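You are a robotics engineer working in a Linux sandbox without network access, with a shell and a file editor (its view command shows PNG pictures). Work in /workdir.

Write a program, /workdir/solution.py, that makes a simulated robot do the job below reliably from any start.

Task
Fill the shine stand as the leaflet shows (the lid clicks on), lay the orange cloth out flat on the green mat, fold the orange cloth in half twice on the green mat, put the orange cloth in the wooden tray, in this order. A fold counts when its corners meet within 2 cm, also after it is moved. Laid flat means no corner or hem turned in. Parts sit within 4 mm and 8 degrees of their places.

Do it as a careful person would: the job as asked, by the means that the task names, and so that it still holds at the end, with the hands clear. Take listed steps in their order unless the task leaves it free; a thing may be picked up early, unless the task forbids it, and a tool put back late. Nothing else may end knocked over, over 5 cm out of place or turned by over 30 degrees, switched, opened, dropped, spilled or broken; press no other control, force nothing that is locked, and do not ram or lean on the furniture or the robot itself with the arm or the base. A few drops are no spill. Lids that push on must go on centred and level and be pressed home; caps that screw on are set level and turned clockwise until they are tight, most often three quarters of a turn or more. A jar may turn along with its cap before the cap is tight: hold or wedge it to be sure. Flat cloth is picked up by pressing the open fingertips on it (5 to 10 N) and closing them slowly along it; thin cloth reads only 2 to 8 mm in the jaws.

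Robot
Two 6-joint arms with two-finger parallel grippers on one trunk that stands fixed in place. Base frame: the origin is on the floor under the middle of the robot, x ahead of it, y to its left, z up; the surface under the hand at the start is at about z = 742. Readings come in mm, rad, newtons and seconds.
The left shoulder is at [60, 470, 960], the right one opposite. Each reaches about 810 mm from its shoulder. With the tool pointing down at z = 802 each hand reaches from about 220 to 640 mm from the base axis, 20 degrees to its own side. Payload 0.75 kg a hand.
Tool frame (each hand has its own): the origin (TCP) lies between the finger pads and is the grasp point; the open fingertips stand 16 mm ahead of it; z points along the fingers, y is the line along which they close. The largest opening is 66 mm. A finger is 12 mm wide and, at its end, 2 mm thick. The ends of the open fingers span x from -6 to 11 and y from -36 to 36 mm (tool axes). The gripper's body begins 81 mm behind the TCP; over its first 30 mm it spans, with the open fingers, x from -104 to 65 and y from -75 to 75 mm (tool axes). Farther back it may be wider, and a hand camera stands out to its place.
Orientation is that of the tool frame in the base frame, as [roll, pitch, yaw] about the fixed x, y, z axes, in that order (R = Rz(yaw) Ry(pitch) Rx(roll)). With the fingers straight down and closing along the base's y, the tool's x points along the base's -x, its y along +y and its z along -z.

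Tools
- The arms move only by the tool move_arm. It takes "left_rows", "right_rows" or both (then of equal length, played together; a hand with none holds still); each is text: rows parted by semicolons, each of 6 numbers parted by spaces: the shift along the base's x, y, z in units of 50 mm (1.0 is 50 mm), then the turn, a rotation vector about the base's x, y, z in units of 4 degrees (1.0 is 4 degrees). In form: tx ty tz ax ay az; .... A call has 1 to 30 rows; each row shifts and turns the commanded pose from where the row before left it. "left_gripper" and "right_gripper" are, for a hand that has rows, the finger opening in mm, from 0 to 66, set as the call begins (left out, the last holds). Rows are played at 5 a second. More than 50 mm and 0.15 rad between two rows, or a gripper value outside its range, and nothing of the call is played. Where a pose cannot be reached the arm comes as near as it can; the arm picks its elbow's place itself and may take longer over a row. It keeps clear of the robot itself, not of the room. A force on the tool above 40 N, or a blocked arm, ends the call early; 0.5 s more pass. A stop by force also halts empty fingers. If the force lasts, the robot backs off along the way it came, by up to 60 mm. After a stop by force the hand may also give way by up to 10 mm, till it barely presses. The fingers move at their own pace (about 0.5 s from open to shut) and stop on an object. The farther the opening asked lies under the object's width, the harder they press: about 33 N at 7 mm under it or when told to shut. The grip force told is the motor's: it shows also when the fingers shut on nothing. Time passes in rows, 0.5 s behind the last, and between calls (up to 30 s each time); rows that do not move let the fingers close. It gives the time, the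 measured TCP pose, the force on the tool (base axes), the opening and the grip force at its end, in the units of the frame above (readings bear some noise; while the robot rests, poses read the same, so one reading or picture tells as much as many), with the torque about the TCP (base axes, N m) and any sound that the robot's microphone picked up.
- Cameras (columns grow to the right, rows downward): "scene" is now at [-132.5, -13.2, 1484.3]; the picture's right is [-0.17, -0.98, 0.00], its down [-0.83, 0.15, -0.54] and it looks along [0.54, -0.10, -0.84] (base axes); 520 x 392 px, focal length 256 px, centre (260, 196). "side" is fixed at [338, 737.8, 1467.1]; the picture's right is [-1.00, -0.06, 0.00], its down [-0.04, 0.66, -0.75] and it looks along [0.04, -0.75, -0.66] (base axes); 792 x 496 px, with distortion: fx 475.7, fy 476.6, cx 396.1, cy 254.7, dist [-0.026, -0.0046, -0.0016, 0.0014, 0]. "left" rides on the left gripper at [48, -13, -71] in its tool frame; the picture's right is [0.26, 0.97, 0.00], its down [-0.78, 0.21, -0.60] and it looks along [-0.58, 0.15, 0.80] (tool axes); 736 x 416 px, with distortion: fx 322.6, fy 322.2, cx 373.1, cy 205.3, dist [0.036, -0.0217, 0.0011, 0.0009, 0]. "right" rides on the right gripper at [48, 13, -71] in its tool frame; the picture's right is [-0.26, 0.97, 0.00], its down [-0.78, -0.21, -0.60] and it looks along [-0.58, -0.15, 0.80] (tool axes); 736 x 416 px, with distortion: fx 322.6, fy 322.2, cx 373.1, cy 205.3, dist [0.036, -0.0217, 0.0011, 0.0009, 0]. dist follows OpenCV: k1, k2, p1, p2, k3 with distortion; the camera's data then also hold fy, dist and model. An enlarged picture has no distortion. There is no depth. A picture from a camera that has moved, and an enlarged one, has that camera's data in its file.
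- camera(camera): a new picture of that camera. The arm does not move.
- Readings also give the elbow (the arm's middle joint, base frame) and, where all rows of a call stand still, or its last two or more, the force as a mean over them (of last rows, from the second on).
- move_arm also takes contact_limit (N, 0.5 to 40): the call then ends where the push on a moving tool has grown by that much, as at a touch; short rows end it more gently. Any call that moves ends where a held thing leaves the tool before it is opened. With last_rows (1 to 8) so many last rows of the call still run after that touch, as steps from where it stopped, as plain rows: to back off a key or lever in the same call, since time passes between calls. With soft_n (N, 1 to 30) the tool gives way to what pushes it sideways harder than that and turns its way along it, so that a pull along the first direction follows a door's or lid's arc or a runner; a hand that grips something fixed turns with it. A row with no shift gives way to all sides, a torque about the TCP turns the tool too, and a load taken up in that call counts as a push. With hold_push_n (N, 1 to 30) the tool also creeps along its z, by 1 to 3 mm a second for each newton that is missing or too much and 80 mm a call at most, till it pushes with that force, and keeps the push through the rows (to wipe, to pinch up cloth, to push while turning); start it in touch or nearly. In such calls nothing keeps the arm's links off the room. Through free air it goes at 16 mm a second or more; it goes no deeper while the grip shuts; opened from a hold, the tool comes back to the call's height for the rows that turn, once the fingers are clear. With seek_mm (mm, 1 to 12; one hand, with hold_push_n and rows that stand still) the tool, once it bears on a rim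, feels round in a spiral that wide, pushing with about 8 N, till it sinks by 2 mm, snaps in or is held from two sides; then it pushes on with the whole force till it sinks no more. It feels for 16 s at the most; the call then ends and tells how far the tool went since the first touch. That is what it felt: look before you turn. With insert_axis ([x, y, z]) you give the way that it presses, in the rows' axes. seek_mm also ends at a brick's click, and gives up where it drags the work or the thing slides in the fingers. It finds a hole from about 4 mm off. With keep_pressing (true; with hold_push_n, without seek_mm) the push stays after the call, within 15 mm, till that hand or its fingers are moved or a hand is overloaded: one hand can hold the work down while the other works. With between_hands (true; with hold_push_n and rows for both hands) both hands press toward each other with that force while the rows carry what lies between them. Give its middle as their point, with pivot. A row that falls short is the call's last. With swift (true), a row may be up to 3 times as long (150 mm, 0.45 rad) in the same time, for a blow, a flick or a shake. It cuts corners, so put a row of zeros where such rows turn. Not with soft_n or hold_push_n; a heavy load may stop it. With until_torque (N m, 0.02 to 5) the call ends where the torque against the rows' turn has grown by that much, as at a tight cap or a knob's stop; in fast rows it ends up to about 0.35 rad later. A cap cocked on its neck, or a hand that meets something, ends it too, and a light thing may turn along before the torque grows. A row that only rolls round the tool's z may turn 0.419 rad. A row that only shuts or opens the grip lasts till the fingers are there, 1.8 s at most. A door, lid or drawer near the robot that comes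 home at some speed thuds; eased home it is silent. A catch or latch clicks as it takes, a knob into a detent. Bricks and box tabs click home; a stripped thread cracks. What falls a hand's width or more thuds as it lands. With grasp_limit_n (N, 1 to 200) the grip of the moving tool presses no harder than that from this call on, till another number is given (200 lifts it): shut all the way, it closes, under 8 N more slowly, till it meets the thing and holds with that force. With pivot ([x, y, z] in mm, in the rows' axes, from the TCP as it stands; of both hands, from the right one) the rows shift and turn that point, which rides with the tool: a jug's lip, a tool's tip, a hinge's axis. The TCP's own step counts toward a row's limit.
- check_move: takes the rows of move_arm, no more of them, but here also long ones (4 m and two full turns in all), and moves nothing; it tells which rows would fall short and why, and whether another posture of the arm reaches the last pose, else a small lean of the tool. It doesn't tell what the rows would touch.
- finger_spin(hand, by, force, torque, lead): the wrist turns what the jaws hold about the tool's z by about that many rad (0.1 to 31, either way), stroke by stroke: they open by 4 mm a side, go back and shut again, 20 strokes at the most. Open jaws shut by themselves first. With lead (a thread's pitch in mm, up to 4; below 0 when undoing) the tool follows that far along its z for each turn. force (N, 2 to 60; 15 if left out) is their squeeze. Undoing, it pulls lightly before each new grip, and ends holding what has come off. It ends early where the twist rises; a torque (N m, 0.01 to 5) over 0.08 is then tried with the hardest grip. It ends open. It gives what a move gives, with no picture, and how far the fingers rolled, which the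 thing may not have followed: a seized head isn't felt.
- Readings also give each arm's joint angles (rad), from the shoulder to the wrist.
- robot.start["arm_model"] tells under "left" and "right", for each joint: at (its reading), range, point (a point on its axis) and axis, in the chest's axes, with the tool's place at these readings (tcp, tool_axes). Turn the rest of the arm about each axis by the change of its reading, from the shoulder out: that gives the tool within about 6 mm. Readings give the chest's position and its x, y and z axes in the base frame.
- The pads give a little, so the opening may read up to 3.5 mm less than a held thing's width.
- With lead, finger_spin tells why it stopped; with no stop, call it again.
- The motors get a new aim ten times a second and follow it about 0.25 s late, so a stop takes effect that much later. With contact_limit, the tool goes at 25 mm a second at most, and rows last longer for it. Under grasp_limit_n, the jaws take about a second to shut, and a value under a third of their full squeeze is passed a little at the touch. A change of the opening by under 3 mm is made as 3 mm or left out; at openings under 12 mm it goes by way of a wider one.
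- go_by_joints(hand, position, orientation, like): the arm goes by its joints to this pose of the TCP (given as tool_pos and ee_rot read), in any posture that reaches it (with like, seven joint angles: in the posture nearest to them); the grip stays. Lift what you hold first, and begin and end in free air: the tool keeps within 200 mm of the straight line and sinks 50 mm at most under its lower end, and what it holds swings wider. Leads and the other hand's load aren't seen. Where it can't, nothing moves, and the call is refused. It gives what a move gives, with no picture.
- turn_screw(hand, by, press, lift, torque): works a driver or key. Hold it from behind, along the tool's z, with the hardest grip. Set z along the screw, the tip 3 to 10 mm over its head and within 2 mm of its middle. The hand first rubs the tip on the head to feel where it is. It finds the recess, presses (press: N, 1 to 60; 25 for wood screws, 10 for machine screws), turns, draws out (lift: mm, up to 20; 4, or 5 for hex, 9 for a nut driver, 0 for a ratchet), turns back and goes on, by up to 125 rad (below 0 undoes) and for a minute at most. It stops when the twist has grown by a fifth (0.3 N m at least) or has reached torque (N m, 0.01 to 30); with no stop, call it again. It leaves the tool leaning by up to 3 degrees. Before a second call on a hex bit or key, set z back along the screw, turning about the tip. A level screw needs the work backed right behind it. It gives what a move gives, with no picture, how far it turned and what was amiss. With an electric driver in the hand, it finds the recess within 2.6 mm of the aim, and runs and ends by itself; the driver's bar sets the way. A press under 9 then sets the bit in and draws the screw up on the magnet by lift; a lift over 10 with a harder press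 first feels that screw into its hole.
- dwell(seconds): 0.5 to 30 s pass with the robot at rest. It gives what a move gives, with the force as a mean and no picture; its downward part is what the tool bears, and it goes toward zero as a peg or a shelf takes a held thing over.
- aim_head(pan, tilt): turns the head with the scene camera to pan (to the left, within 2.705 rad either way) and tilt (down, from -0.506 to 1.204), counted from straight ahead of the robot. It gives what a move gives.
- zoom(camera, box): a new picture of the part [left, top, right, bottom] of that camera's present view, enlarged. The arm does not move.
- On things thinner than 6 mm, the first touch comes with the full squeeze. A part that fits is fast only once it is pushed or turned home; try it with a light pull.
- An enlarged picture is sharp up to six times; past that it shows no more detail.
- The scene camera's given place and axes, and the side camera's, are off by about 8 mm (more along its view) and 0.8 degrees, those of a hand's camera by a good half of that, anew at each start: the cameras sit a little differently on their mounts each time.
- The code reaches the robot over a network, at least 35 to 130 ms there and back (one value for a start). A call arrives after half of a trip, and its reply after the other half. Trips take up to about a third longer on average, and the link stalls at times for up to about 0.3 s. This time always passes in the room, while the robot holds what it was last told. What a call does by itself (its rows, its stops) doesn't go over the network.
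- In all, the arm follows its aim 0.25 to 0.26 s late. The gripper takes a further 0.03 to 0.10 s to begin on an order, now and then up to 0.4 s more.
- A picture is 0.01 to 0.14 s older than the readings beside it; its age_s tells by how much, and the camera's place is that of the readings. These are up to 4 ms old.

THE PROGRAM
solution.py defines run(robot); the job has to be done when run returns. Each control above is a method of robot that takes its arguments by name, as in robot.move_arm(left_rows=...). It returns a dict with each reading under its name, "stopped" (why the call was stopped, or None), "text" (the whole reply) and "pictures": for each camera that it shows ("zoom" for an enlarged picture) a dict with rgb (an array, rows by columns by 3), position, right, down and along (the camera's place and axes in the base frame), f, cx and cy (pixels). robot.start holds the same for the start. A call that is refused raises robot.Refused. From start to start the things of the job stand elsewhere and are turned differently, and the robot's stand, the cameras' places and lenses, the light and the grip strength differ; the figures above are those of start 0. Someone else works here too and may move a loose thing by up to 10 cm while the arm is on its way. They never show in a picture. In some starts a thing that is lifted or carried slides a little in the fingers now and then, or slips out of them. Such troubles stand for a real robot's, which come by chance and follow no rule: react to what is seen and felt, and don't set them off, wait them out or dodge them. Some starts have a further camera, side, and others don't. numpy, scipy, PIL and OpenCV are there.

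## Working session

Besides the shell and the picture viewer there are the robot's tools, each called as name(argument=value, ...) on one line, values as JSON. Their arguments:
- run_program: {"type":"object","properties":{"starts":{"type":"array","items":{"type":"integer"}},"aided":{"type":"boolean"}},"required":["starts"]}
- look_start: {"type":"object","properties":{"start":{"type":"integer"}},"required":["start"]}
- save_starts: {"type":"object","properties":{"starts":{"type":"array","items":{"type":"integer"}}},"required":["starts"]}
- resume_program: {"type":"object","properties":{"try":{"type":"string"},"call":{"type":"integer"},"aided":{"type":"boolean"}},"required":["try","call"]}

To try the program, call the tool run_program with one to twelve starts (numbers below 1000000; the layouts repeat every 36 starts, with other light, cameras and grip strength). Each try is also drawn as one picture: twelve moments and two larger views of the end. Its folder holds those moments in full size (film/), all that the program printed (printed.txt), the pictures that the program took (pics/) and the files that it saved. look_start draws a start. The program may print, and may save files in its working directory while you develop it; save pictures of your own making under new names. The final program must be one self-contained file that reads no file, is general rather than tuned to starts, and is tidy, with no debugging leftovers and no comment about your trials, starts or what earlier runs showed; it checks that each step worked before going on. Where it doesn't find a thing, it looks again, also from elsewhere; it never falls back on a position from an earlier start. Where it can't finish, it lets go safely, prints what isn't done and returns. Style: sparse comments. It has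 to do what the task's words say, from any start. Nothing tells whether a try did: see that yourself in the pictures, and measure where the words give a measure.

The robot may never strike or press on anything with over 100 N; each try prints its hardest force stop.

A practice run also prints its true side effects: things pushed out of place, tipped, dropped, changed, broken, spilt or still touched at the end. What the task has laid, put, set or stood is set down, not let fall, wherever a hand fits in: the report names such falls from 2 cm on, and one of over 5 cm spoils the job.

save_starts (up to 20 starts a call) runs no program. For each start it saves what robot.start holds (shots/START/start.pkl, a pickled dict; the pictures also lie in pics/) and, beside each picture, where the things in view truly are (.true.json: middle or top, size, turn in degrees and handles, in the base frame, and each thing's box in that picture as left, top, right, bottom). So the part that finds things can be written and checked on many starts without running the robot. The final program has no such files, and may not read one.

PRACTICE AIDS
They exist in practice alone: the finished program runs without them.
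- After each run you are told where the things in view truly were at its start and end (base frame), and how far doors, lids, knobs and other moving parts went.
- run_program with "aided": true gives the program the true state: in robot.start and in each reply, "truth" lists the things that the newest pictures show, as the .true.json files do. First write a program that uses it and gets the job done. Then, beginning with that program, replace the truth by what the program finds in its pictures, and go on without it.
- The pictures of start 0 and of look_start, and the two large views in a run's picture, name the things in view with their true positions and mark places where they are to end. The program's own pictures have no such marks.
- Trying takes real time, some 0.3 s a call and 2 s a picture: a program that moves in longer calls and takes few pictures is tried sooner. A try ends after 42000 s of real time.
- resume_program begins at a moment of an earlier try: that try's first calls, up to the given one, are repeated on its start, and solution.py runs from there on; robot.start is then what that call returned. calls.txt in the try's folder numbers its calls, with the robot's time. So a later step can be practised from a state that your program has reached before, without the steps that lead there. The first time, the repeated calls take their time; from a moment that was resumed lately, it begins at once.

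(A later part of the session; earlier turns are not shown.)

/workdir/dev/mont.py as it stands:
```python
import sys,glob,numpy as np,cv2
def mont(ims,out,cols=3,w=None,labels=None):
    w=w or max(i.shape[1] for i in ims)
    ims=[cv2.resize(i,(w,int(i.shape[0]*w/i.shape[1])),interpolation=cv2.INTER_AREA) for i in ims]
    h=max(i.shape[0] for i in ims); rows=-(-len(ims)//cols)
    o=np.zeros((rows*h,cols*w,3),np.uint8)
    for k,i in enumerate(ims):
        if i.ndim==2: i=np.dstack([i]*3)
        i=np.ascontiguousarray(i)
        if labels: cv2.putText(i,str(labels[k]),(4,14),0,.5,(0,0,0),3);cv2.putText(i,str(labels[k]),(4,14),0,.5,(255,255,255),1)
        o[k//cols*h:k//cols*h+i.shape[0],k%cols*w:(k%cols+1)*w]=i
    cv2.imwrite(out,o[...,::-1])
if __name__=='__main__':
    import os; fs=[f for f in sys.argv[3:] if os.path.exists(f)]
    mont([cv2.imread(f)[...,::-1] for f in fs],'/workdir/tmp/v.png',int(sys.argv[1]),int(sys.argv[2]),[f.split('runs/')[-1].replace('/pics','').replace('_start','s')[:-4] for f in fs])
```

run_program(starts=[948,949,950,951,952,953,954,955,956,957,958,959])

```text
start 948: the program ran to its end; ended at 575 s after 353 calls; force stops 0; side effects: none; picture: runs/130_start948/film.png
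truly, at the start (base frame, mm): small wax tin middle [349.0, 92.0, 754.0], turned -71.0 degrees; white lotion bottle middle [372.0, 274.0, 775.0], turned 178.0 degrees; red shine brush middle [445.0, 120.0, 755.0], turned -109.0 degrees; dauber middle [455.0, 230.0, 797.0], turned -90.0 degrees; blue tin lid middle [451.0, 293.0, 745.0], turned 69.0 degrees; orange cloth middle [505.0, -187.0, 753.0], its own corners [[593.0, -87.0, 744.0], [657.0, -232.0, 743.0], [455.0, -328.0, 743.0], [330.0, -96.0, 743.0]], 52% lying open; green mat top [545.0, -200.0, 742.0], turned -90.0 degrees; wooden tray top [515.0, -550.0, 745.0], turned -90.0 degrees; steel shank middle [405.0, 350.0, 762.0], turned 0.0 degrees
truly, at the end (base frame, mm): small wax tin middle [546.0, 174.0, 762.0], turned -55.0 degrees; white lotion bottle middle [546.0, 80.0, 783.0], turned 133.0 degrees; red shine brush middle [605.0, 150.0, 763.0], turned 90.0 degrees; dauber middle [606.0, 59.0, 801.0], turned -77.0 degrees; blue tin lid middle [546.0, 174.0, 774.0], turned 144.0 degrees; orange cloth middle [507.0, -545.0, 750.0], its own corners [[596.0, -470.0, 753.0], [589.0, -475.0, 746.0], [593.0, -475.0, 747.0], [583.0, -473.0, 751.0]], 27% lying open; green mat top [545.0, -200.0, 742.0], turned -90.0 degrees; wooden tray top [515.0, -550.0, 745.0], turned -90.0 degrees; pale heel lift middle [405.0, 441.0, 763.0], turned -90.0 degrees; dark heel lift middle [405.0, 536.0, 763.0], turned -90.0 degrees; steel shank middle [405.0, 350.0, 762.0], turned 0.0 degrees; dark heel lift middle [510.0, 441.0, 763.0], turned -90.0 degrees; pale heel lift middle [510.0, 536.0, 763.0], turned -90.0 degrees; wooden tray middle [515.0, -550.0, 753.0], turned -90.0 degrees; cork filler middle [510.0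, 350.0, 762.0], turned 0.0 degrees; steel toe plate middle [616.0, 438.0, 761.0], turned -90.0 degrees
The job is done.

start 949: the program ran to its end; ended at 706 s after 454 calls; force stops 0; side effects: none; picture: runs/130_start949/film.png
truly, at the start (base frame, mm): small wax tin middle [331.0, 129.0, 754.0], turned -23.0 degrees; white lotion bottle middle [351.0, 288.0, 775.0], turned -96.0 degrees; red shine brush middle [439.0, 118.0, 755.0], turned 20.0 degrees; dauber middle [455.0, 280.0, 797.0], turned -90.0 degrees; blue tin lid middle [340.0, 217.0, 745.0], turned -145.0 degrees; orange cloth middle [578.0, -201.0, 753.0], its own corners [[678.0, -114.0, 744.0], [723.0, -265.0, 743.0], [512.0, -332.0, 743.0], [418.0, -89.0, 743.0]], 52% lying open; green mat top [545.0, -150.0, 742.0], turned -90.0 degrees; wooden tray top [515.0, -500.0, 745.0], turned -90.0 degrees; steel shank middle [405.0, 400.0, 762.0], turned 0.0 degrees; cork filler middle [510.0, 400.0, 762.0], turned 0.0 degrees; pale heel lift middle [405.0, 491.0, 763.0], turned -90.0 degrees; wooden tray middle [515.0, -500.0, 753.0], turned -90.0 degrees
truly, at the end (base frame, mm): small wax tin middle [545.0, 226.0, 762.0], turned -8.0 degrees; white lotion bottle middle [545.0, 131.0, 783.0], turned -96.0 degrees; red shine brush middle [606.0, 201.0, 763.0], turned -90.0 degrees; dauber middle [604.0, 110.0, 801.0], turned -92.0 degrees; blue tin lid middle [545.0, 226.0, 774.0], turned 141.0 degrees; orange cloth middle [511.0, -492.0, 750.0], its own corners [[602.0, -421.0, 753.0], [595.0, -421.0, 746.0], [598.0, -421.0, 747.0], [592.0, -421.0, 752.0]], 26% lying open; green mat top [545.0, -150.0, 742.0], turned -90.0 degrees; wooden tray top [515.0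, -500.0, 745.0], turned -90.0 degrees; pale heel lift middle [405.0, 491.0, 763.0], turned -90.0 degrees; steel shank middle [405.0, 400.0, 762.0], turned 0.0 degrees; dark heel lift middle [405.0, 586.0, 763.0], turned -90.0 degrees; dark heel lift middle [510.0, 491.0, 763.0], turned -90.0 degrees; cork filler middle [510.0, 400.0, 762.0], turned 0.0 degrees; wooden tray middle [515.0, -500.0, 753.0], turned -90.0 degrees; pale heel lift middle [510.0, 586.0, 763.0], turned -90.0 degrees; steel toe plate middle [616.0, 488.0, 761.0], turned -90.0 degrees
The job is done.

start 950: the program ran to its end; ended at 452 s after 297 calls; force stops 0; side effects: none; picture: runs/130_start950/film.png
truly, at the start (base frame, mm): small wax tin middle [255.0, 252.0, 754.0], turned 127.0 degrees; white lotion bottle middle [319.0, 380.0, 775.0], turned 158.0 degrees; red shine brush middle [340.0, 201.0, 755.0], turned -108.0 degrees; dauber middle [355.0, 330.0, 797.0], turned -90.0 degrees; blue tin lid middle [245.0, 359.0, 745.0], turned -142.0 degrees; orange cloth middle [499.0, -142.0, 753.0], its own corners [[602.0, -55.0, 744.0], [644.0, -208.0, 743.0], [432.0, -277.0, 743.0], [331.0, -29.0, 743.0]], 53% lying open; green mat top [445.0, -100.0, 742.0], turned -90.0 degrees; wooden tray top [415.0, -450.0, 745.0], turned -90.0 degrees; cork filler middle [410.0, 450.0, 762.0], turned 0.0 degrees; steel shank middle [305.0, 450.0, 762.0], turned 0.0 degrees; dark heel lift middle [410.0, 541.0, 763.0], turned -90.0 degrees; steel toe plate middle [516.0, 538.0, 761.0], turned -90.0 degrees; pale heel lift middle [305.0, 541.0, 763.0], turned -90.0 degrees; leaflet middle [779.0, 100.0, 873.0], turned -90.0 degrees; pale heel lift middle [410.0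, 636.0, 763.0], turned -90.0 degrees; ribbed top piece middle [515.0, 636.0, 763.0], turned -90.0 degrees
truly, at the end (base frame, mm): small wax tin middle [445.0, 276.0, 762.0], turned 128.0 degrees; white lotion bottle middle [445.0, 180.0, 783.0], turned 175.0 degrees; red shine brush middle [506.0, 249.0, 763.0], turned -89.0 degrees; dauber middle [506.0, 159.0, 801.0], turned -90.0 degrees; blue tin lid middle [445.0, 276.0, 774.0], turned -172.0 degrees; orange cloth middle [415.0, -445.0, 750.0], its own corners [[508.0, -374.0, 750.0], [500.0, -375.0, 746.0], [501.0, -374.0, 748.0], [496.0, -377.0, 749.0]], 26% lying open; green mat top [445.0, -100.0, 742.0], turned -90.0 degrees; wooden tray top [415.0, -450.0, 745.0], turned -90.0 degrees; steel shank middle [305.0, 450.0, 762.0], turned 0.0 degrees; pale heel lift middle [305.0, 541.0, 763.0], turned -90.0 degrees; cork filler middle [410.0, 450.0, 762.0], turned 0.0 degrees; dark heel lift middle [410.0, 541.0, 763.0], turned -90.0 degrees; dark heel lift middle [305.0, 636.0, 763.0], turned -90.0 degrees; wooden tray middle [415.0, -450.0, 753.0], turned -90.0 degrees; pale heel lift middle [410.0, 636.0, 763.0], turned -90.0 degrees; steel toe plate middle [516.0, 538.0, 761.0], turned -90.0 degrees
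The job is done.

start 951: the program ran to its end; ended at 462 s after 304 calls; force stops 0; side effects: none; picture: runs/130_start951/film.png
truly, at the start (base frame, mm): small wax tin middle [305.0, 127.0, 754.0], turned -74.0 degrees; white lotion bottle middle [270.0, 372.0, 775.0], turned -58.0 degrees; red shine brush middle [381.0, 186.0, 755.0], turned 92.0 degrees; dauber middle [405.0, 280.0, 797.0], turned -90.0 degrees; blue tin lid middle [257.0, 281.0, 745.0], turned 35.0 degrees; orange cloth middle [462.0, -176.0, 753.0], its own corners [[552.0, -78.0, 743.0], [613.0, -224.0, 743.0], [409.0, -318.0, 743.0], [289.0, -78.0, 743.0]], 53% lying open; green mat top [495.0, -150.0, 742.0], turned -90.0 degrees; wooden tray top [465.0, -500.0, 745.0], turned -90.0 degrees; steel shank middle [355.0, 400.0, 762.0], turned 0.0 degrees; cork filler middle [460.0, 400.0, 762.0], turned 0.0 degrees; pale heel lift middle [355.0, 491.0, 763.0], turned -90.0 degrees
truly, at the end (base frame, mm): small wax tin middle [495.0, 225.0, 762.0], turned -43.0 degrees; white lotion bottle middle [496.0, 130.0, 783.0], turned -73.0 degrees; red shine brush middle [555.0, 201.0, 763.0], turned 90.0 degrees; dauber middle [557.0, 108.0, 801.0], turned -91.0 degrees; blue tin lid middle [495.0, 225.0, 774.0], turned 51.0 degrees; orange cloth middle [458.0, -491.0, 750.0], its own corners [[548.0, -418.0, 752.0], [541.0, -422.0, 746.0], [545.0, -425.0, 747.0], [538.0, -422.0, 749.0]], 26% lying open; green mat top [495.0, -150.0, 742.0], turned -90.0 degrees; wooden tray top [465.0, -500.0, 745.0], turned -90.0 degrees; pale heel lift middle [355.0, 491.0, 763.0], turned -90.0 degrees; steel shank middle [355.0, 400.0, 762.0], turned 0.0 degrees; dark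 heel lift middle [355.0, 586.0, 763.0], turned -90.0 degrees; dark heel lift middle [460.0, 491.0, 763.0], turned -90.0 degrees; cork filler middle [460.0, 400.0, 762.0], turned 0.0 degrees; wooden tray middle [465.0, -500.0, 753.0], turned -90.0 degrees; pale heel lift middle [460.0, 586.0, 763.0], turned -90.0 degrees; steel toe plate middle [566.0, 488.0, 761.0], turned -90.0 degrees
The job is done.

start 952: the program ran to its end; ended at 775 s after 470 calls; force stops 0; side effects: none; picture: runs/130_start952/film.png
truly, at the start (base frame, mm): small wax tin middle [370.0, 123.0, 754.0], turned -35.0 degrees; white lotion bottle middle [333.0, 210.0, 775.0], turned 98.0 degrees; red shine brush middle [458.0, 164.0, 755.0], turned -83.0 degrees; dauber middle [455.0, 280.0, 797.0], turned -90.0 degrees; blue tin lid middle [340.0, 331.0, 745.0], turned -174.0 degrees; orange cloth middle [585.0, -178.0, 753.0], its own corners [[694.0, -101.0, 744.0], [722.0, -257.0, 743.0], [508.0, -303.0, 743.0], [433.0, -51.0, 743.0]], 52% lying open; green mat top [545.0, -150.0, 742.0], turned -90.0 degrees; wooden tray top [515.0, -500.0, 745.0], turned -90.0 degrees; steel shank middle [405.0, 400.0, 762.0], turned 0.0 degrees; cork filler middle [510.0, 400.0, 762.0], turned 0.0 degrees; wooden tray middle [515.0, -500.0, 753.0], turned -90.0 degrees; pale heel lift middle [405.0, 491.0, 763.0], turned -90.0 degrees
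truly, at the end (base frame, mm): small wax tin middle [545.0, 226.0, 762.0], turned -40.0 degrees; white lotion bottle middle [546.0, 130.0, 783.0], turned 113.0 degrees; red shine brush middle [605.0, 200.0, 763.0], turned -90.0 degrees; dauber middle [606.0, 108.0, 801.0], turned -95.0 degrees; blue tin lid middle [545.0, 226.0, 774.0], turned 140.0 degrees; orange cloth middle [446.0, -84.0, 746.0], its own corners [[373.0, 72.0, 743.0], [359.0, -225.0, 743.0], [351.0, -224.0, 743.0], [398.0, 58.0, 755.0]], 50% lying open; green mat top [545.0, -150.0, 742.0], turned -90.0 degrees; wooden tray top [515.0, -500.0, 745.0], turned -90.0 degrees; pale heel lift middle [405.0, 491.0, 763.0], turned -90.0 degrees; steel shank middle [405.0, 400.0, 762.0], turned 0.0 degrees; dark heel lift middle [405.0, 586.0, 763.0], turned -90.0 degrees; dark heel lift middle [510.0, 491.0, 763.0], turned -90.0 degrees; cork filler middle [510.0, 400.0, 762.0], turned 0.0 degrees; wooden tray middle [515.0, -500.0, 753.0], turned -90.0 degrees; pale heel lift middle [510.0, 586.0, 763.0], turned -90.0 degrees; steel toe plate middle [616.0, 488.0, 761.0], turned -90.0 degrees
Laying the cloth out again: the cloth does not lie flat
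Laying the cloth out again: the cloth does not lie flat
Laying the cloth out again: the cloth does not lie flat
Laying the cloth out again: the cloth does not lie flat
Trying again: the pinch missed
Laying the cloth out again: the corners of the first fold do not meet
Stopped: the cloth could not be folded neatly. Not done: lay the cloth flat and fold it twice; put the cloth in the tray.

start 953: the program ran to its end; ended at 455 s after 296 calls; force stops 0; side effects: none; picture: runs/130_start953/film.png
truly, at the start (base frame, mm): small wax tin middle [301.0, 134.0, 756.0], turned 109.0 degrees; white lotion bottle middle [295.0, 389.0, 775.0], turned -10.0 degrees; red shine brush middle [397.0, 216.0, 755.0], turned 93.0 degrees; dauber middle [405.0, 330.0, 797.0], turned -90.0 degrees; blue tin lid middle [315.0, 254.0, 745.0], turned 102.0 degrees; orange cloth middle [495.0, -129.0, 753.0], its own corners [[604.0, -54.0, 744.0], [631.0, -209.0, 743.0], [413.0, -253.0, 743.0], [347.0, 1.0, 743.0]], 52% lying open; green mat top [495.0, -100.0, 742.0], turned -90.0 degrees; wooden tray top [465.0, -450.0, 745.0], turned -90.0 degrees; steel shank middle [355.0, 450.0, 762.0], turned 0.0 degrees; cork filler middle [460.0, 450.0, 762.0], turned 0.0 degrees; pale heel lift middle [355.0, 541.0, 763.0], turned -90.0 degrees; dark heel lift middle [460.0, 541.0, 763.0], turned -90.0 degrees
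truly, at the end (base frame, mm): small wax tin middle [495.0, 275.0, 762.0], turned 140.0 degrees; white lotion bottle middle [495.0, 181.0, 783.0], turned -23.0 degrees; red shine brush middle [555.0, 251.0, 763.0], turned 90.0 degrees; dauber middle [556.0, 159.0, 801.0], turned -104.0 degrees; blue tin lid middle [495.0, 275.0, 774.0], turned 118.0 degrees; orange cloth middle [464.0, -447.0, 750.0], its own corners [[560.0, -378.0, 748.0], [543.0, -373.0, 746.0], [543.0, -373.0, 748.0], [550.0, -383.0, 748.0]], 26% lying open; green mat top [495.0, -100.0, 742.0], turned -90.0 degrees; wooden tray top [465.0, -450.0, 745.0], turned -90.0 degrees; steel shank middle [355.0, 450.0, 762.0], turned 0.0 degrees; pale heel lift middle [355.0, 541.0, 763.0], turned -90.0 degrees; cork filler middle [460.0, 450.0, 762.0], turned 0.0 degrees; dark heel lift middle [460.0, 541.0, 763.0], turned -90.0 degrees; dark heel lift middle [355.0, 636.0, 763.0], turned -90.0 degrees; wooden tray middle [465.0, -450.0, 753.0], turned -90.0 degrees; pale heel lift middle [460.0, 636.0, 763.0], turned -90.0 degrees; steel toe plate middle [566.0, 538.0, 761.0], turned -90.0 degrees
The job is done.

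start 954: the program ran to its end; ended at 490 s after 315 calls; force stops 0; side effects: none; picture: runs/130_start954/film.png
truly, at the start (base frame, mm): small wax tin middle [309.0, 128.0, 755.0], turned -52.0 degrees; white lotion bottle middle [379.0, 377.0, 775.0], turned -4.0 degrees; red shine brush middle [442.0, 221.0, 755.0], turned -62.0 degrees; dauber middle [455.0, 330.0, 797.0], turned -90.0 degrees; blue tin lid middle [343.0, 265.0, 745.0], turned 143.0 degrees; orange cloth middle [569.0, -108.0, 753.0], its own corners [[666.0, -17.0, 744.0], [716.0, -166.0, 743.0], [504.0, -244.0, 743.0], [402.0, -3.0, 743.0]], 52% lying open; green mat top [545.0, -100.0, 742.0], turned -90.0 degrees; wooden tray top [515.0, -450.0, 745.0], turned -90.0 degrees; steel shank middle [405.0, 450.0, 762.0], turned 0.0 degrees; cork filler middle [510.0, 450.0, 762.0], turned 0.0 degrees; pale heel lift middle [405.0, 541.0, 763.0], turned -90.0 degrees; dark heel lift middle [510.0, 541.0, 763.0], turned -90.0 degrees; steel toe plate middle [616.0, 538.0, 761.0], turned -90.0 degrees; dark heel lift middle [405.0, 636.0, 763.0], turned -90.0 degrees
truly, at the end (base frame, mm): small wax tin middle [545.0, 276.0, 762.0], turned -34.0 degrees; white lotion bottle middle [545.0, 181.0, 783.0], turned -19.0 degrees; red shine brush middle [605.0, 251.0, 763.0], turned -90.0 degrees; dauber middle [606.0, 158.0, 801.0], turned -106.0 degrees; blue tin lid middle [545.0, 276.0, 774.0], turned 154.0 degrees; orange cloth middle [514.0, -443.0, 750.0], its own corners [[608.0, -377.0, 751.0], [599.0, -374.0, 746.0], [600.0, -375.0, 747.0], [599.0, -386.0, 749.0]], 25% lying open; green mat top [545.0, -100.0, 742.0], turned -90.0 degrees; wooden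 tray top [515.0, -450.0, 745.0], turned -90.0 degrees; steel shank middle [405.0, 450.0, 762.0], turned 0.0 degrees; pale heel lift middle [405.0, 541.0, 763.0], turned -90.0 degrees; dark heel lift middle [405.0, 636.0, 763.0], turned -90.0 degrees; cork filler middle [510.0, 450.0, 762.0], turned 0.0 degrees; dark heel lift middle [510.0, 541.0, 763.0], turned -90.0 degrees; wooden tray middle [515.0, -450.0, 753.0], turned -90.0 degrees; pale heel lift middle [510.0, 636.0, 763.0], turned -90.0 degrees; steel toe plate middle [616.0, 538.0, 761.0], turned -90.0 degrees
The job is done.

start 955: the program ran to its end; ended at 467 s after 308 calls; force stops 0; side effects: none; picture: runs/130_start955/film.png
truly, at the start (base frame, mm): small wax tin middle [318.0, 199.0, 754.0], turned -134.0 degrees; white lotion bottle middle [292.0, 369.0, 775.0], turned 141.0 degrees; red shine brush middle [412.0, 227.0, 755.0], turned -85.0 degrees; dauber middle [405.0, 330.0, 797.0], turned -90.0 degrees; blue tin lid middle [334.0, 298.0, 745.0], turned -5.0 degrees; orange cloth middle [504.0, -102.0, 753.0], its own corners [[609.0, -20.0, 744.0], [644.0, -175.0, 743.0], [425.0, -231.0, 743.0], [354.0, 23.0, 743.0]], 52% lying open; green mat top [495.0, -100.0, 742.0], turned -90.0 degrees; wooden tray top [465.0, -450.0, 745.0], turned -90.0 degrees; steel shank middle [355.0, 450.0, 762.0], turned 0.0 degrees; cork filler middle [460.0, 450.0, 762.0], turned 0.0 degrees; pale heel lift middle [355.0, 541.0, 763.0], turned -90.0 degrees; dark heel lift middle [460.0, 541.0, 763.0], turned -90.0 degrees; wooden tray middle [465.0, -450.0, 753.0], turned -90.0 degrees; steel toe plate middle [566.0, 538.0, 761.0], turned -90.0 degrees
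truly, at the end (base frame, mm): small wax tin middle [495.0, 276.0, 762.0], turned -108.0 degrees; white lotion bottle middle [495.0, 181.0, 783.0], turned 125.0 degrees; red shine brush middle [556.0, 250.0, 763.0], turned -90.0 degrees; dauber middle [556.0, 159.0, 801.0], turned -106.0 degrees; blue tin lid middle [495.0, 276.0, 774.0], turned -4.0 degrees; orange cloth middle [463.0, -446.0, 750.0], its own corners [[551.0, -371.0, 752.0], [545.0, -376.0, 746.0], [549.0, -377.0, 747.0], [541.0, -379.0, 750.0]], 26% lying open; green mat top [495.0, -100.0, 742.0], turned -90.0 degrees; wooden tray top [465.0, -450.0, 745.0], turned -90.0 degrees; steel shank middle [355.0, 450.0, 762.0], turned 0.0 degrees; pale heel lift middle [355.0, 541.0, 763.0], turned -90.0 degrees; cork filler middle [460.0, 450.0, 762.0], turned 0.0 degrees; dark heel lift middle [355.0, 636.0, 763.0], turned -90.0 degrees; dark heel lift middle [460.0, 541.0, 763.0], turned -90.0 degrees; wooden tray middle [465.0, -450.0, 753.0], turned -90.0 degrees; pale heel lift middle [460.0, 636.0, 763.0], turned -90.0 degrees; steel toe plate middle [566.0, 538.0, 761.0], turned -90.0 degrees
The job is done.

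start 956: the program ran to its end; ended at 478 s after 302 calls; force stops 0; side effects: none; picture: runs/130_start956/film.png
truly, at the start (base frame, mm): small wax tin middle [304.0, 150.0, 754.0], turned -66.0 degrees; white lotion bottle middle [517.0, 357.0, 775.0], turned -117.0 degrees; red shine brush middle [428.0, 188.0, 755.0], turned 83.0 degrees; dauber middle [405.0, 330.0, 797.0], turned -90.0 degrees; blue tin lid middle [327.0, 354.0, 745.0], turned 105.0 degrees; orange cloth middle [508.0, -118.0, 753.0], its own corners [[602.0, -26.0, 744.0], [654.0, -175.0, 743.0], [445.0, -255.0, 743.0], [343.0, -8.0, 743.0]], 53% lying open; green mat top [495.0, -100.0, 742.0], turned -90.0 degrees; wooden tray top [465.0, -450.0, 745.0], turned -90.0 degrees; steel shank middle [355.0, 450.0, 762.0], turned 0.0 degrees
truly, at the end (base frame, mm): small wax tin middle [495.0, 276.0, 762.0], turned -66.0 degrees; white lotion bottle middle [497.0, 181.0, 783.0], turned -132.0 degrees; red shine brush middle [555.0, 251.0, 763.0], turned 90.0 degrees; dauber middle [557.0, 159.0, 801.0], turned -91.0 degrees; blue tin lid middle [495.0, 276.0, 774.0], turned -134.0 degrees; orange cloth middle [461.0, -445.0, 750.0], its own corners [[553.0, -372.0, 752.0], [548.0, -379.0, 746.0], [551.0, -380.0, 747.0], [541.0, -376.0, 750.0]], 26% lying open; green mat top [495.0, -100.0, 742.0], turned -90.0 degrees; wooden tray top [465.0, -450.0, 745.0], turned -90.0 degrees; steel shank middle [355.0, 450.0, 762.0], turned 0.0 degrees; pale heel lift middle [355.0, 541.0, 763.0], turned -90.0 degrees; dark heel lift middle [355.0, 636.0, 763.0], turned -90.0 degrees; cork filler middle [460.0, 450.0, 762.0], turned 0.0 degrees; dark heel lift middle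 [460.0, 541.0, 763.0], turned -90.0 degrees; wooden tray middle [465.0, -450.0, 753.0], turned -90.0 degrees; pale heel lift middle [460.0, 636.0, 763.0], turned -90.0 degrees; steel toe plate middle [566.0, 538.0, 761.0], turned -90.0 degrees
The job is done.

start 957: the program ran to its end; ended at 501 s after 315 calls; force stops 0; side effects: none; picture: runs/130_start957/film.png
truly, at the start (base frame, mm): small wax tin middle [263.0, 261.0, 754.0], turned -178.0 degrees; white lotion bottle middle [271.0, 358.0, 775.0], turned 65.0 degrees; red shine brush middle [311.0, 144.0, 756.0], turned -54.0 degrees; dauber middle [355.0, 330.0, 797.0], turned -90.0 degrees; blue tin lid middle [341.0, 248.0, 745.0], turned 174.0 degrees; orange cloth middle [474.0, -115.0, 753.0], its own corners [[588.0, -46.0, 744.0], [605.0, -203.0, 743.0], [386.0, -232.0, 743.0], [335.0, 23.0, 743.0]], 52% lying open; green mat top [445.0, -100.0, 742.0], turned -90.0 degrees; wooden tray top [415.0, -450.0, 745.0], turned -90.0 degrees; cork filler middle [410.0, 450.0, 762.0], turned 0.0 degrees; steel shank middle [305.0, 450.0, 762.0], turned 0.0 degrees; dark heel lift middle [410.0, 541.0, 763.0], turned -90.0 degrees; pale heel lift middle [305.0, 541.0, 763.0], turned -90.0 degrees; steel toe plate middle [516.0, 538.0, 761.0], turned -90.0 degrees; wooden tray middle [415.0, -450.0, 753.0], turned -90.0 degrees; pale heel lift middle [410.0, 636.0, 763.0], turned -90.0 degrees
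truly, at the end (base frame, mm): small wax tin middle [445.0, 276.0, 762.0], turned -89.0 degrees; white lotion bottle middle [445.0, 180.0, 783.0], turned 51.0 degrees; red shine brush middle [506.0, 250.0, 763.0], turned -90.0 degrees; dauber middle [507.0, 159.0, 801.0], turned -90.0 degrees; blue tin lid middle [445.0, 276.0, 774.0], turned -154.0 degrees; orange cloth middle [414.0, -438.0, 750.0], its own corners [[505.0, -369.0, 751.0], [497.0, -367.0, 746.0], [498.0, -365.0, 747.0], [494.0, -378.0, 750.0]], 26% lying open; green mat top [445.0, -100.0, 742.0], turned -90.0 degrees; wooden tray top [415.0, -450.0, 745.0], turned -90.0 degrees; steel shank middle [305.0, 450.0, 762.0], turned 0.0 degrees; pale heel lift middle [305.0, 541.0, 763.0], turned -90.0 degrees; cork filler middle [410.0, 450.0, 762.0], turned 0.0 degrees; dark heel lift middle [410.0, 541.0, 763.0], turned -90.0 degrees; wooden tray middle [415.0, -450.0, 753.0], turned -90.0 degrees; dark heel lift middle [305.0, 636.0, 763.0], turned -90.0 degrees; pale heel lift middle [410.0, 636.0, 763.0], turned -90.0 degrees; steel toe plate middle [516.0, 538.0, 761.0], turned -90.0 degrees
The job is done.

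start 958: the program ran to its end; ended at 469 s after 295 calls; force stops 0; side effects: none; picture: runs/130_start958/film.png
truly, at the start (base frame, mm): small wax tin middle [306.0, 192.0, 754.0], turned 103.0 degrees; white lotion bottle middle [352.0, 374.0, 775.0], turned 102.0 degrees; red shine brush middle [372.0, 220.0, 755.0], turned -90.0 degrees; dauber middle [405.0, 330.0, 797.0], turned -90.0 degrees; blue tin lid middle [430.0, 391.0, 745.0], turned 81.0 degrees; orange cloth middle [521.0, -115.0, 753.0], its own corners [[630.0, -37.0, 744.0], [658.0, -193.0, 743.0], [445.0, -240.0, 743.0], [374.0, 17.0, 743.0]], 52% lying open; green mat top [495.0, -100.0, 742.0], turned -90.0 degrees; wooden tray top [465.0, -450.0, 745.0], turned -90.0 degrees; steel shank middle [355.0, 450.0, 762.0], turned 0.0 degrees; cork filler middle [460.0, 450.0, 762.0], turned 0.0 degrees; pale heel lift middle [355.0, 541.0, 763.0], turned -90.0 degrees; wooden tray middle [465.0, -450.0, 753.0], turned -90.0 degrees; dark heel lift middle [460.0, 541.0, 763.0], turned -90.0 degrees
truly, at the end (base frame, mm): small wax tin middle [495.0, 276.0, 762.0], turned 119.0 degrees; white lotion bottle middle [496.0, 180.0, 783.0], turned 88.0 degrees; red shine brush middle [556.0, 249.0, 763.0], turned -90.0 degrees; dauber middle [556.0, 158.0, 801.0], turned -105.0 degrees; blue tin lid middle [495.0, 276.0, 774.0], turned -24.0 degrees; orange cloth middle [460.0, -446.0, 750.0], its own corners [[549.0, -371.0, 751.0], [546.0, -375.0, 746.0], [547.0, -378.0, 747.0], [536.0, -378.0, 749.0]], 26% lying open; green mat top [495.0, -100.0, 742.0], turned -90.0 degrees; wooden tray top [465.0, -450.0, 745.0], turned -90.0 degrees; steel shank middle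 [355.0, 450.0, 762.0], turned 0.0 degrees; pale heel lift middle [355.0, 541.0, 763.0], turned -90.0 degrees; cork filler middle [460.0, 450.0, 762.0], turned 0.0 degrees; dark heel lift middle [355.0, 636.0, 763.0], turned -90.0 degrees; dark heel lift middle [460.0, 541.0, 763.0], turned -90.0 degrees; wooden tray middle [465.0, -450.0, 753.0], turned -90.0 degrees; pale heel lift middle [460.0, 636.0, 763.0], turned -90.0 degrees; steel toe plate middle [566.0, 538.0, 761.0], turned -90.0 degrees
The job is done.

start 959: the program ran to its end; ended at 471 s after 300 calls; force stops 0; side effects: none; picture: runs/130_start959/film.png
truly, at the start (base frame, mm): small wax tin middle [308.0, 257.0, 754.0], turned -176.0 degrees; white lotion bottle middle [306.0, 325.0, 775.0], turned 116.0 degrees; red shine brush middle [360.0, 151.0, 756.0], turned 107.0 degrees; dauber middle [405.0, 330.0, 797.0], turned -90.0 degrees; blue tin lid middle [415.0, 262.0, 745.0], turned -65.0 degrees; orange cloth middle [529.0, -64.0, 753.0], its own corners [[635.0, 16.0, 745.0], [668.0, -137.0, 743.0], [449.0, -192.0, 743.0], [382.0, 65.0, 743.0]], 53% lying open; green mat top [495.0, -100.0, 742.0], turned -90.0 degrees; wooden tray top [465.0, -450.0, 745.0], turned -90.0 degrees; steel shank middle [355.0, 450.0, 762.0], turned 0.0 degrees
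truly, at the end (base frame, mm): small wax tin middle [495.0, 276.0, 762.0], turned -148.0 degrees; white lotion bottle middle [497.0, 181.0, 783.0], turned 115.0 degrees; red shine brush middle [555.0, 250.0, 763.0], turned 90.0 degrees; dauber middle [556.0, 159.0, 801.0], turned -106.0 degrees; blue tin lid middle [495.0, 276.0, 774.0], turned -94.0 degrees; orange cloth middle [461.0, -446.0, 750.0], its own corners [[552.0, -372.0, 750.0], [547.0, -375.0, 746.0], [548.0, -377.0, 747.0], [539.0, -377.0, 749.0]], 26% lying open; green mat top [495.0, -100.0, 742.0], turned -90.0 degrees; wooden tray top [465.0, -450.0, 745.0], turned -90.0 degrees; steel shank middle [355.0, 450.0, 762.0], turned 0.0 degrees; pale heel lift middle [355.0, 541.0, 763.0], turned -90.0 degrees; dark heel lift middle [355.0, 636.0, 763.0], turned -90.0 degrees; cork filler middle [460.0, 450.0, 762.0], turned 0.0 degrees; dark heel lift middle [460.0, 541.0, 763.0], turned -90.0 degrees; wooden tray middle [465.0, -450.0, 753.0], turned -90.0 degrees; pale heel lift middle [460.0, 636.0, 763.0], turned -90.0 degrees; steel toe plate middle [566.0, 538.0, 761.0], turned -90.0 degrees
The job is done.
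```

```bash
cd /workdir; cmp solution.py dev/solution_129.py && echo same; ls runs/130_start952/pics/*.png | sed 's/.*\///' | tr '\n' ' '; echo; cat src/clothvis.py
```

```text
same
000_left.png 000_right.png 000_scene.png 000_side.png 006_scene.png 007_zoom.png 009_left.png 010_right.png 013_left.png 014_right.png 016_left.png 017_right.png 020_left.png 021_right.png 023_left.png 024_right.png 027_left.png 028_right.png 030_left.png 031_right.png 034_zoom.png 035_zoom.png 037_left.png 040_left.png 042_zoom.png 045_left.png 053_left.png 054_zoom.png 065_left.png 068_zoom.png 069_zoom.png 072_left.png 081_left.png 082_zoom.png 104_left.png 106_zoom.png 107_zoom.png 110_left.png 117_left.png 118_zoom.png 128_left.png 130_zoom.png 131_zoom.png 134_left.png 142_left.png 143_zoom.png 153_left.png 155_zoom.png 156_zoom.png 158_left.png 165_left.png 166_zoom.png 182_left.png 183_zoom.png 196_left.png 198_zoom.png 199_zoom.png 203_zoom.png 218_zoom.png 223_zoom.png 229_zoom.png 232_zoom.png 239_zoom.png 241_zoom.png 246_zoom.png 261_zoom.png 266_zoom.png 273_zoom.png 277_zoom.png 284_zoom.png 286_zoom.png 291_zoom.png 304_zoom.png 308_zoom.png 321_zoom.png 328_zoom.png 342_zoom.png 348_zoom.png 355_zoom.png 360_zoom.png 366_zoom.png 368_zoom.png 375_zoom.png 389_zoom.png 395_zoom.png 401_zoom.png 404_zoom.png 411_zoom.png 413_zoom.png 419_zoom.png 432_zoom.png 436_zoom.png 449_zoom.png 455_zoom.png 465_zoom.png 470_zoom.png 483_zoom.png 490_zoom.png 496_zoom.png 502_zoom.png 510_zoom.png 518_zoom.png 
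from core import *
from calib import *
from clear import *

# ---------------------------------------------------------------- seeing the cloth

CLOTH_WIDTH, CLOTH_LENGTH = 290.0, 350.0


def unclipped(rgb):
    """The picture with its red made up from how yellow it is, where that has run into the top of the range."""
    red, green, blue = np.moveaxis(rgb + 8.0, -1, 0)
    likely = np.maximum(0.88 * green * (green / blue) ** 0.8 - red, 0)
    return np.dstack([rgb[..., 0] + likely * np.clip((blur(rgb[..., 0], 0.8) - 240) / 8, 0, 1), rgb[..., 1:]])


def chroma(rgb):
    logs = np.log(blur(unclipped(rgb), 0.8) + 8)
    return logs[..., :2] - logs[..., 1:]


def cloth_mask(view, mat):
    """Orange on the mat, and where it goes on past the mat's edge."""
    pixels = np.stack(np.meshgrid(*map(np.arange, view.size)), -1)
    beyond = np.abs(mat.local(view.on_level(pixels, MAT_Z))[..., :2]).max(-1) - MAT_HALF
    tint = chroma(view.rgb)
    red, light = tint[..., 0], blur(unclipped(view.rgb)[..., 0], 0.8)
    sure = cv2.erode(largest_blob((beyond < -4) & (red > 0.2) & (tint[..., 1] > 0.25)), disc(3)) > 0
    if sure.sum() < 200:
        return None
    cloth, bright = np.median(red[sure]), np.median(light[sure])
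    rim = (beyond > 4) & (beyond < 14) & (light > 0.4 * bright)
    wood = np.percentile(red[rim], 40) if rim.any() else 0.4 * cloth
    green = (beyond < -4) & (red < -0.2)
    dull = np.median(light[green]) if green.any() else 0.3 * bright
    on_mat = (beyond < -1.5) & (red > 0.08) & ((light > (bright + dull) / 2) | (red > 0.6 * cloth))
    off_mat = (beyond < 90) & (red > 0.3 * wood + 0.7 * cloth) & (light > 0.75 * bright)
    mask = cv2.morphologyEx((on_mat | off_mat).astype(np.uint8), cv2.MORPH_OPEN, disc(1))
    labels = cv2.connectedComponents(mask)[1]
    return ndimage.binary_fill_holes(labels == np.bincount(labels[sure & (mask > 0)]).argmax())


def even_outline(view, mask, z):
    """The mask's outline at height z, anticlockwise, a point to the millimetre."""
    points = view.on_level(ndimage.gaussian_filter1d(outline(mask), 0.8, axis=0, mode="wrap"), z)
    if cv2.contourArea(points[:, :2].astype(np.float32), True) < 0:
        points = points[::-1]
    points = np.r_[points, points[:1]]
    run = np.r_[0, np.cumsum(norm(np.diff(points, axis=0)))]
    return np.stack([np.interp(np.arange(0, run[-1]), run, column) for column in points.T], -1)


class Corner:
    """A corner of an outline, from straight lines fitted to either side of it."""

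    def __init__(self, edge, index, span=32):
        self.index = index
        lines, self.kink = [], 0.0
        for side in (-1, 1):
            points = edge[(index + side * np.arange(5, 55)) % len(edge), :2]
            self.kink = max(self.kink, np.ptp(points @ np.linalg.svd(points - points.mean(0))[2][1]))
            points = edge[(index + side * np.arange(6, span)) % len(edge), :2]
            direction = np.linalg.svd(points - points.mean(0))[2][0]
            lines.append((points.mean(0), direction * np.sign(direction @ (points[-1] - points[0]))))
        (a, u), (b, v) = lines
        self.angle = np.arccos(np.clip(u @ v, -1, 1))
        self.inward = heading(u + v)
        meet = a + u * np.linalg.lstsq(np.c_[u, -v], b - a, rcond=None)[0][0]
        self.p = at_height(meet if norm(meet - edge[index, :2]) < 7 else edge[index], MAT_Z)
        self.bluntness = norm(meet - edge[index, :2])


class ClothShape:
    def __init__(self, view, mask, z=MAT_Z + 2):
        self.view, self.mask = view, mask
        self.edge = edge = even_outline(view, mask, z)
        flat = edge[:, :2].astype(np.float32)
        self.area = cv2.contourArea(flat)
        moments = cv2.moments(flat)
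        self.centre = np.array([moments["m10"] / moments["m00"], moments["m01"] / moments["m00"], MAT_Z])
        before, after = unit(edge - np.roll(edge, 16, 0)), unit(np.roll(edge, -16, 0) - edge)
        turn = np.arctan2(np.cross(before, after)[:, 2], (before * after).sum(1))
        sharp = (turn == ndimage.maximum_filter1d(turn, 31, mode="wrap")) & (turn > 0.8)
        self.corners = [Corner(edge, index) for index in np.flatnonzero(sharp)]

    def box(self):
        """The smallest box round the cloth: its pose, turned least from the base's axes, and its sides."""
        centre, size, angle = cv2.minAreaRect(self.edge[:, :2].astype(np.float32))
        yaw = wrap(np.radians(angle), np.pi / 2)
        swapped = abs(np.sin(np.radians(angle) - yaw)) > 0.5
        return Pose(at_height(centre, MAT_Z), rot_z(yaw)), np.array(size[::-1] if swapped else size)

    def corner_toward(self, frame, way):
        return Corner(self.edge, (frame.local(self.edge)[:, :2] @ way).argmax())

    def extremes(self):
        """The outermost corners: near left, near right, far right, far left."""
        return [self.corner_toward(self.box()[0], way) for way in ((-1, 1), (-1, -1), (1, -1), (1, 1))]

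    def edge_at(self, frame, x):
        """The outline's point at x on the frame's +y side."""
        local = frame.local(self.edge)
        y = (local[:, 1] - 9 * np.maximum(np.abs(local[:, 0] - x) - 5, 0)).max()
        return at_height(frame.apply([x, y, 0]), MAT_Z)

    def sides(self):
        """The lengths of the near, right, far and left side."""
        points = np.array([corner.p for corner in self.extremes()])
        return norm(points - np.roll(points, -1, 0))

    def slant(self):
        """The cloth is cut a little askew: 1 if its diagonal from near right to far left is the longer one, else -1."""
        a, b, c, d = (corner.p for corner in self.extremes())
        return 1 if norm(b - d) > norm(a - c) + 4 else -1

    def creases(self, margin):
        """The area of the dark lines that tucks and edges make more than margin inside the outline."""
        scale, light = self.view.scale(self.centre), blur(unclipped(self.view.rgb)[..., 0], 0.7)
        dark = light < 0.7 * cv2.morphologyEx(light, cv2.MORPH_CLOSE, disc(4 * scale))
        return cv2.erode(self.mask.astype(np.uint8), disc(margin * scale))[dark].sum() / scale ** 2

    def measures(self, long, short, leeway):
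        """Whether it is about a rectangle of that size."""
        size = np.sort(self.box()[1])
        return np.abs(size - [short, long]).max() < leeway and self.area > 0.8 * size.prod()

    def is_doubled(self):
        return self.measures(CLOTH_WIDTH + 25, CLOTH_LENGTH / 2 + 13, 28)

    def is_flat(self, leeway):
        log('is_flat', I(self.sides()), I([c.kink for c in self.extremes()]), I([c.angle * 57.3 for c in self.extremes()]), int(self.creases(4)), round(self.area / 290 / 350, 3))  # DEV
        return (self.area > 0.97 * CLOTH_WIDTH * CLOTH_LENGTH and self.creases(4) < 15
                and (self.sides() > [CLOTH_WIDTH - 10 - leeway, CLOTH_LENGTH - 11 - leeway] * 2).all()
                and all(corner.kink < 6.5 + leeway and 1.2 < corner.angle < 1.85 + leeway / 16
                        for corner in self.extremes()))

    def is_folded_once(self):
        log('is_folded', I(self.sides()), int(self.creases(4)))  # DEV
        return self.creases(14) < 17 and np.abs(self.sides() - [CLOTH_WIDTH + 6, CLOTH_LENGTH / 2 + 3] * 2).max() < 19

    def is_folded_twice(self):
        return self.measures(CLOTH_LENGTH / 2 + 10, CLOTH_WIDTH / 2 + 18, 24)

    def still_in(self, view, mat):
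        """Whether a new picture, in which the arms may hide much, has the outline in the same place."""
        outward = np.cross(unit(np.roll(self.edge, -6, 0) - np.roll(self.edge, 6, 0)), UP)
        points = np.array([self.edge - 4 * outward, self.edge + 4 * outward])
        points = points[:, np.abs(mat.local(points[1])[:, :2]).max(1) < MAT_HALF - 3]
        red = sample(chroma(view.rgb), view.project(points))[..., 0] * [[1], [-1]]
        log('still', (red > 0.25).sum(), (red < -0.25).sum())  # DEV
        return (red < -0.25).sum() < 25 + 0.05 * (red > 0.25).sum()


def outlooks(rig, point, radius):
    """Views of a place from the head, and then from the right hand if that is idle."""
    arm = rig.right
    for view in (rig.head_view(point, radius + more) for more in (0, 160)):
        hide_arm(view, arm)
        yield view
    if norm(arm.aim.p - arm.home.p) < 40:
        view = look_from_hand(rig, arm, point, distance=380)
        rig.park(arm)
        yield view


def see_cloth(rig, mat, point=None, radius=330, height=2):
    for view in outlooks(rig, mat.p - [25, 0, 0] if point is None else point, radius):
        mask = cloth_mask(view, mat)
        if mask is not None:
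            return ClothShape(view, mask, MAT_Z + height)
    raise Trouble("the cloth was not found on the mat")


def far_corner(edge, frame, side):
    """An outline's far corner on that side of the frame; midway between those of two layers where both show."""
    local = frame.local(edge)[:, :2] * [1, side]
    near = norm(local - local[local.sum(1).argmax()]) < 24
    return at_height(edge[near][(local[near] @ [[2, 1], [1, 2]]).argmax(0)].mean(0), MAT_Z)


def corner_under_hand(rig, arm, mat, expected):
    """Finds a corner anew that lies below the cloth which the hand holds."""
    view = hand_view(rig, arm)
    cv2.imwrite('v_low%s.png' % arm.side[0], view.rgb[..., ::-1])  # DEV
    mask = cloth_mask(view, mat)
    if mask is None:
        return expected
    # The gripper's rim mirrors the cloth in a thin streak.
    edge = even_outline(view, cv2.morphologyEx(mask.astype(np.uint8), cv2.MORPH_OPEN, disc(3)), MAT_Z + 3)
    below = arm.pose.local(edge)[:, 1] * np.sign(arm.pose.R[2, 1]) < -12
    edge = edge[below & (norm(edge - expected.p) < 55)]
    found = far_corner(edge, expected, 1 if arm is rig.left else -1) if len(edge) else expected.p
    # The pull runs along x, so the corner cannot have gone far across that.
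    return expected @ Pose(np.clip(expected.local(found), [-20, -4, 0], [20, 4, 0]) * (norm(found - expected.p) < 20))


def see_cloth_in_tray(rig, tray, earlier):
    """Finds the cloth against the wood by the tint that it had in an earlier picture."""
    view = rig.head_view(tray.p, 260)
    like = (chroma(view.rgb) > 0.72 * np.median(chroma(earlier.view.rgb)[earlier.mask], 0)).all(2)
    mask = largest_blob(cv2.morphologyEx(like.astype(np.uint8), cv2.MORPH_OPEN, disc(3)))
    if mask.sum() < 500:
        return None
    return ClothShape(view, cv2.fillConvexPoly(mask, cv2.convexHull(np.int32(outline(mask))), 1) > 0, MAT_Z + 8)
```

View /workdir/runs/130_start952/film.png

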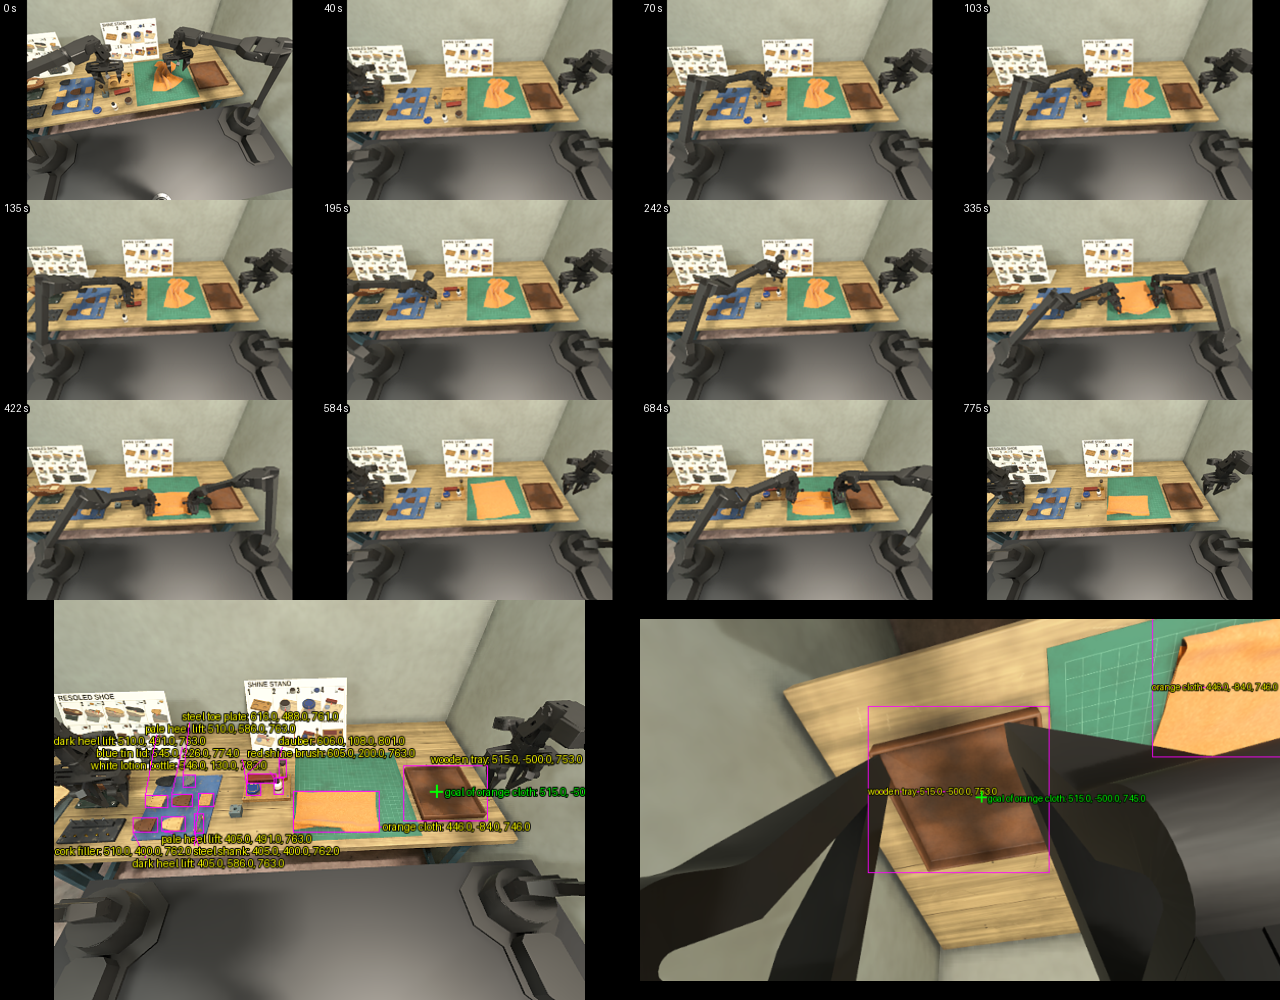

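```bash
cd /workdir/runs/130_start952/pics && python3 /workdir/dev/mont.py 4 480 199_zoom.png 218_zoom.png 229_zoom.png 239_zoom.png 261_zoom.png 273_zoom.png 284_zoom.png 304_zoom.png 321_zoom.png 342_zoom.png 355_zoom.png 366_zoom.png 389_zoom.png 401_zoom.png 411_zoom.png 483_zoom.png
```

```text
(no output)
```

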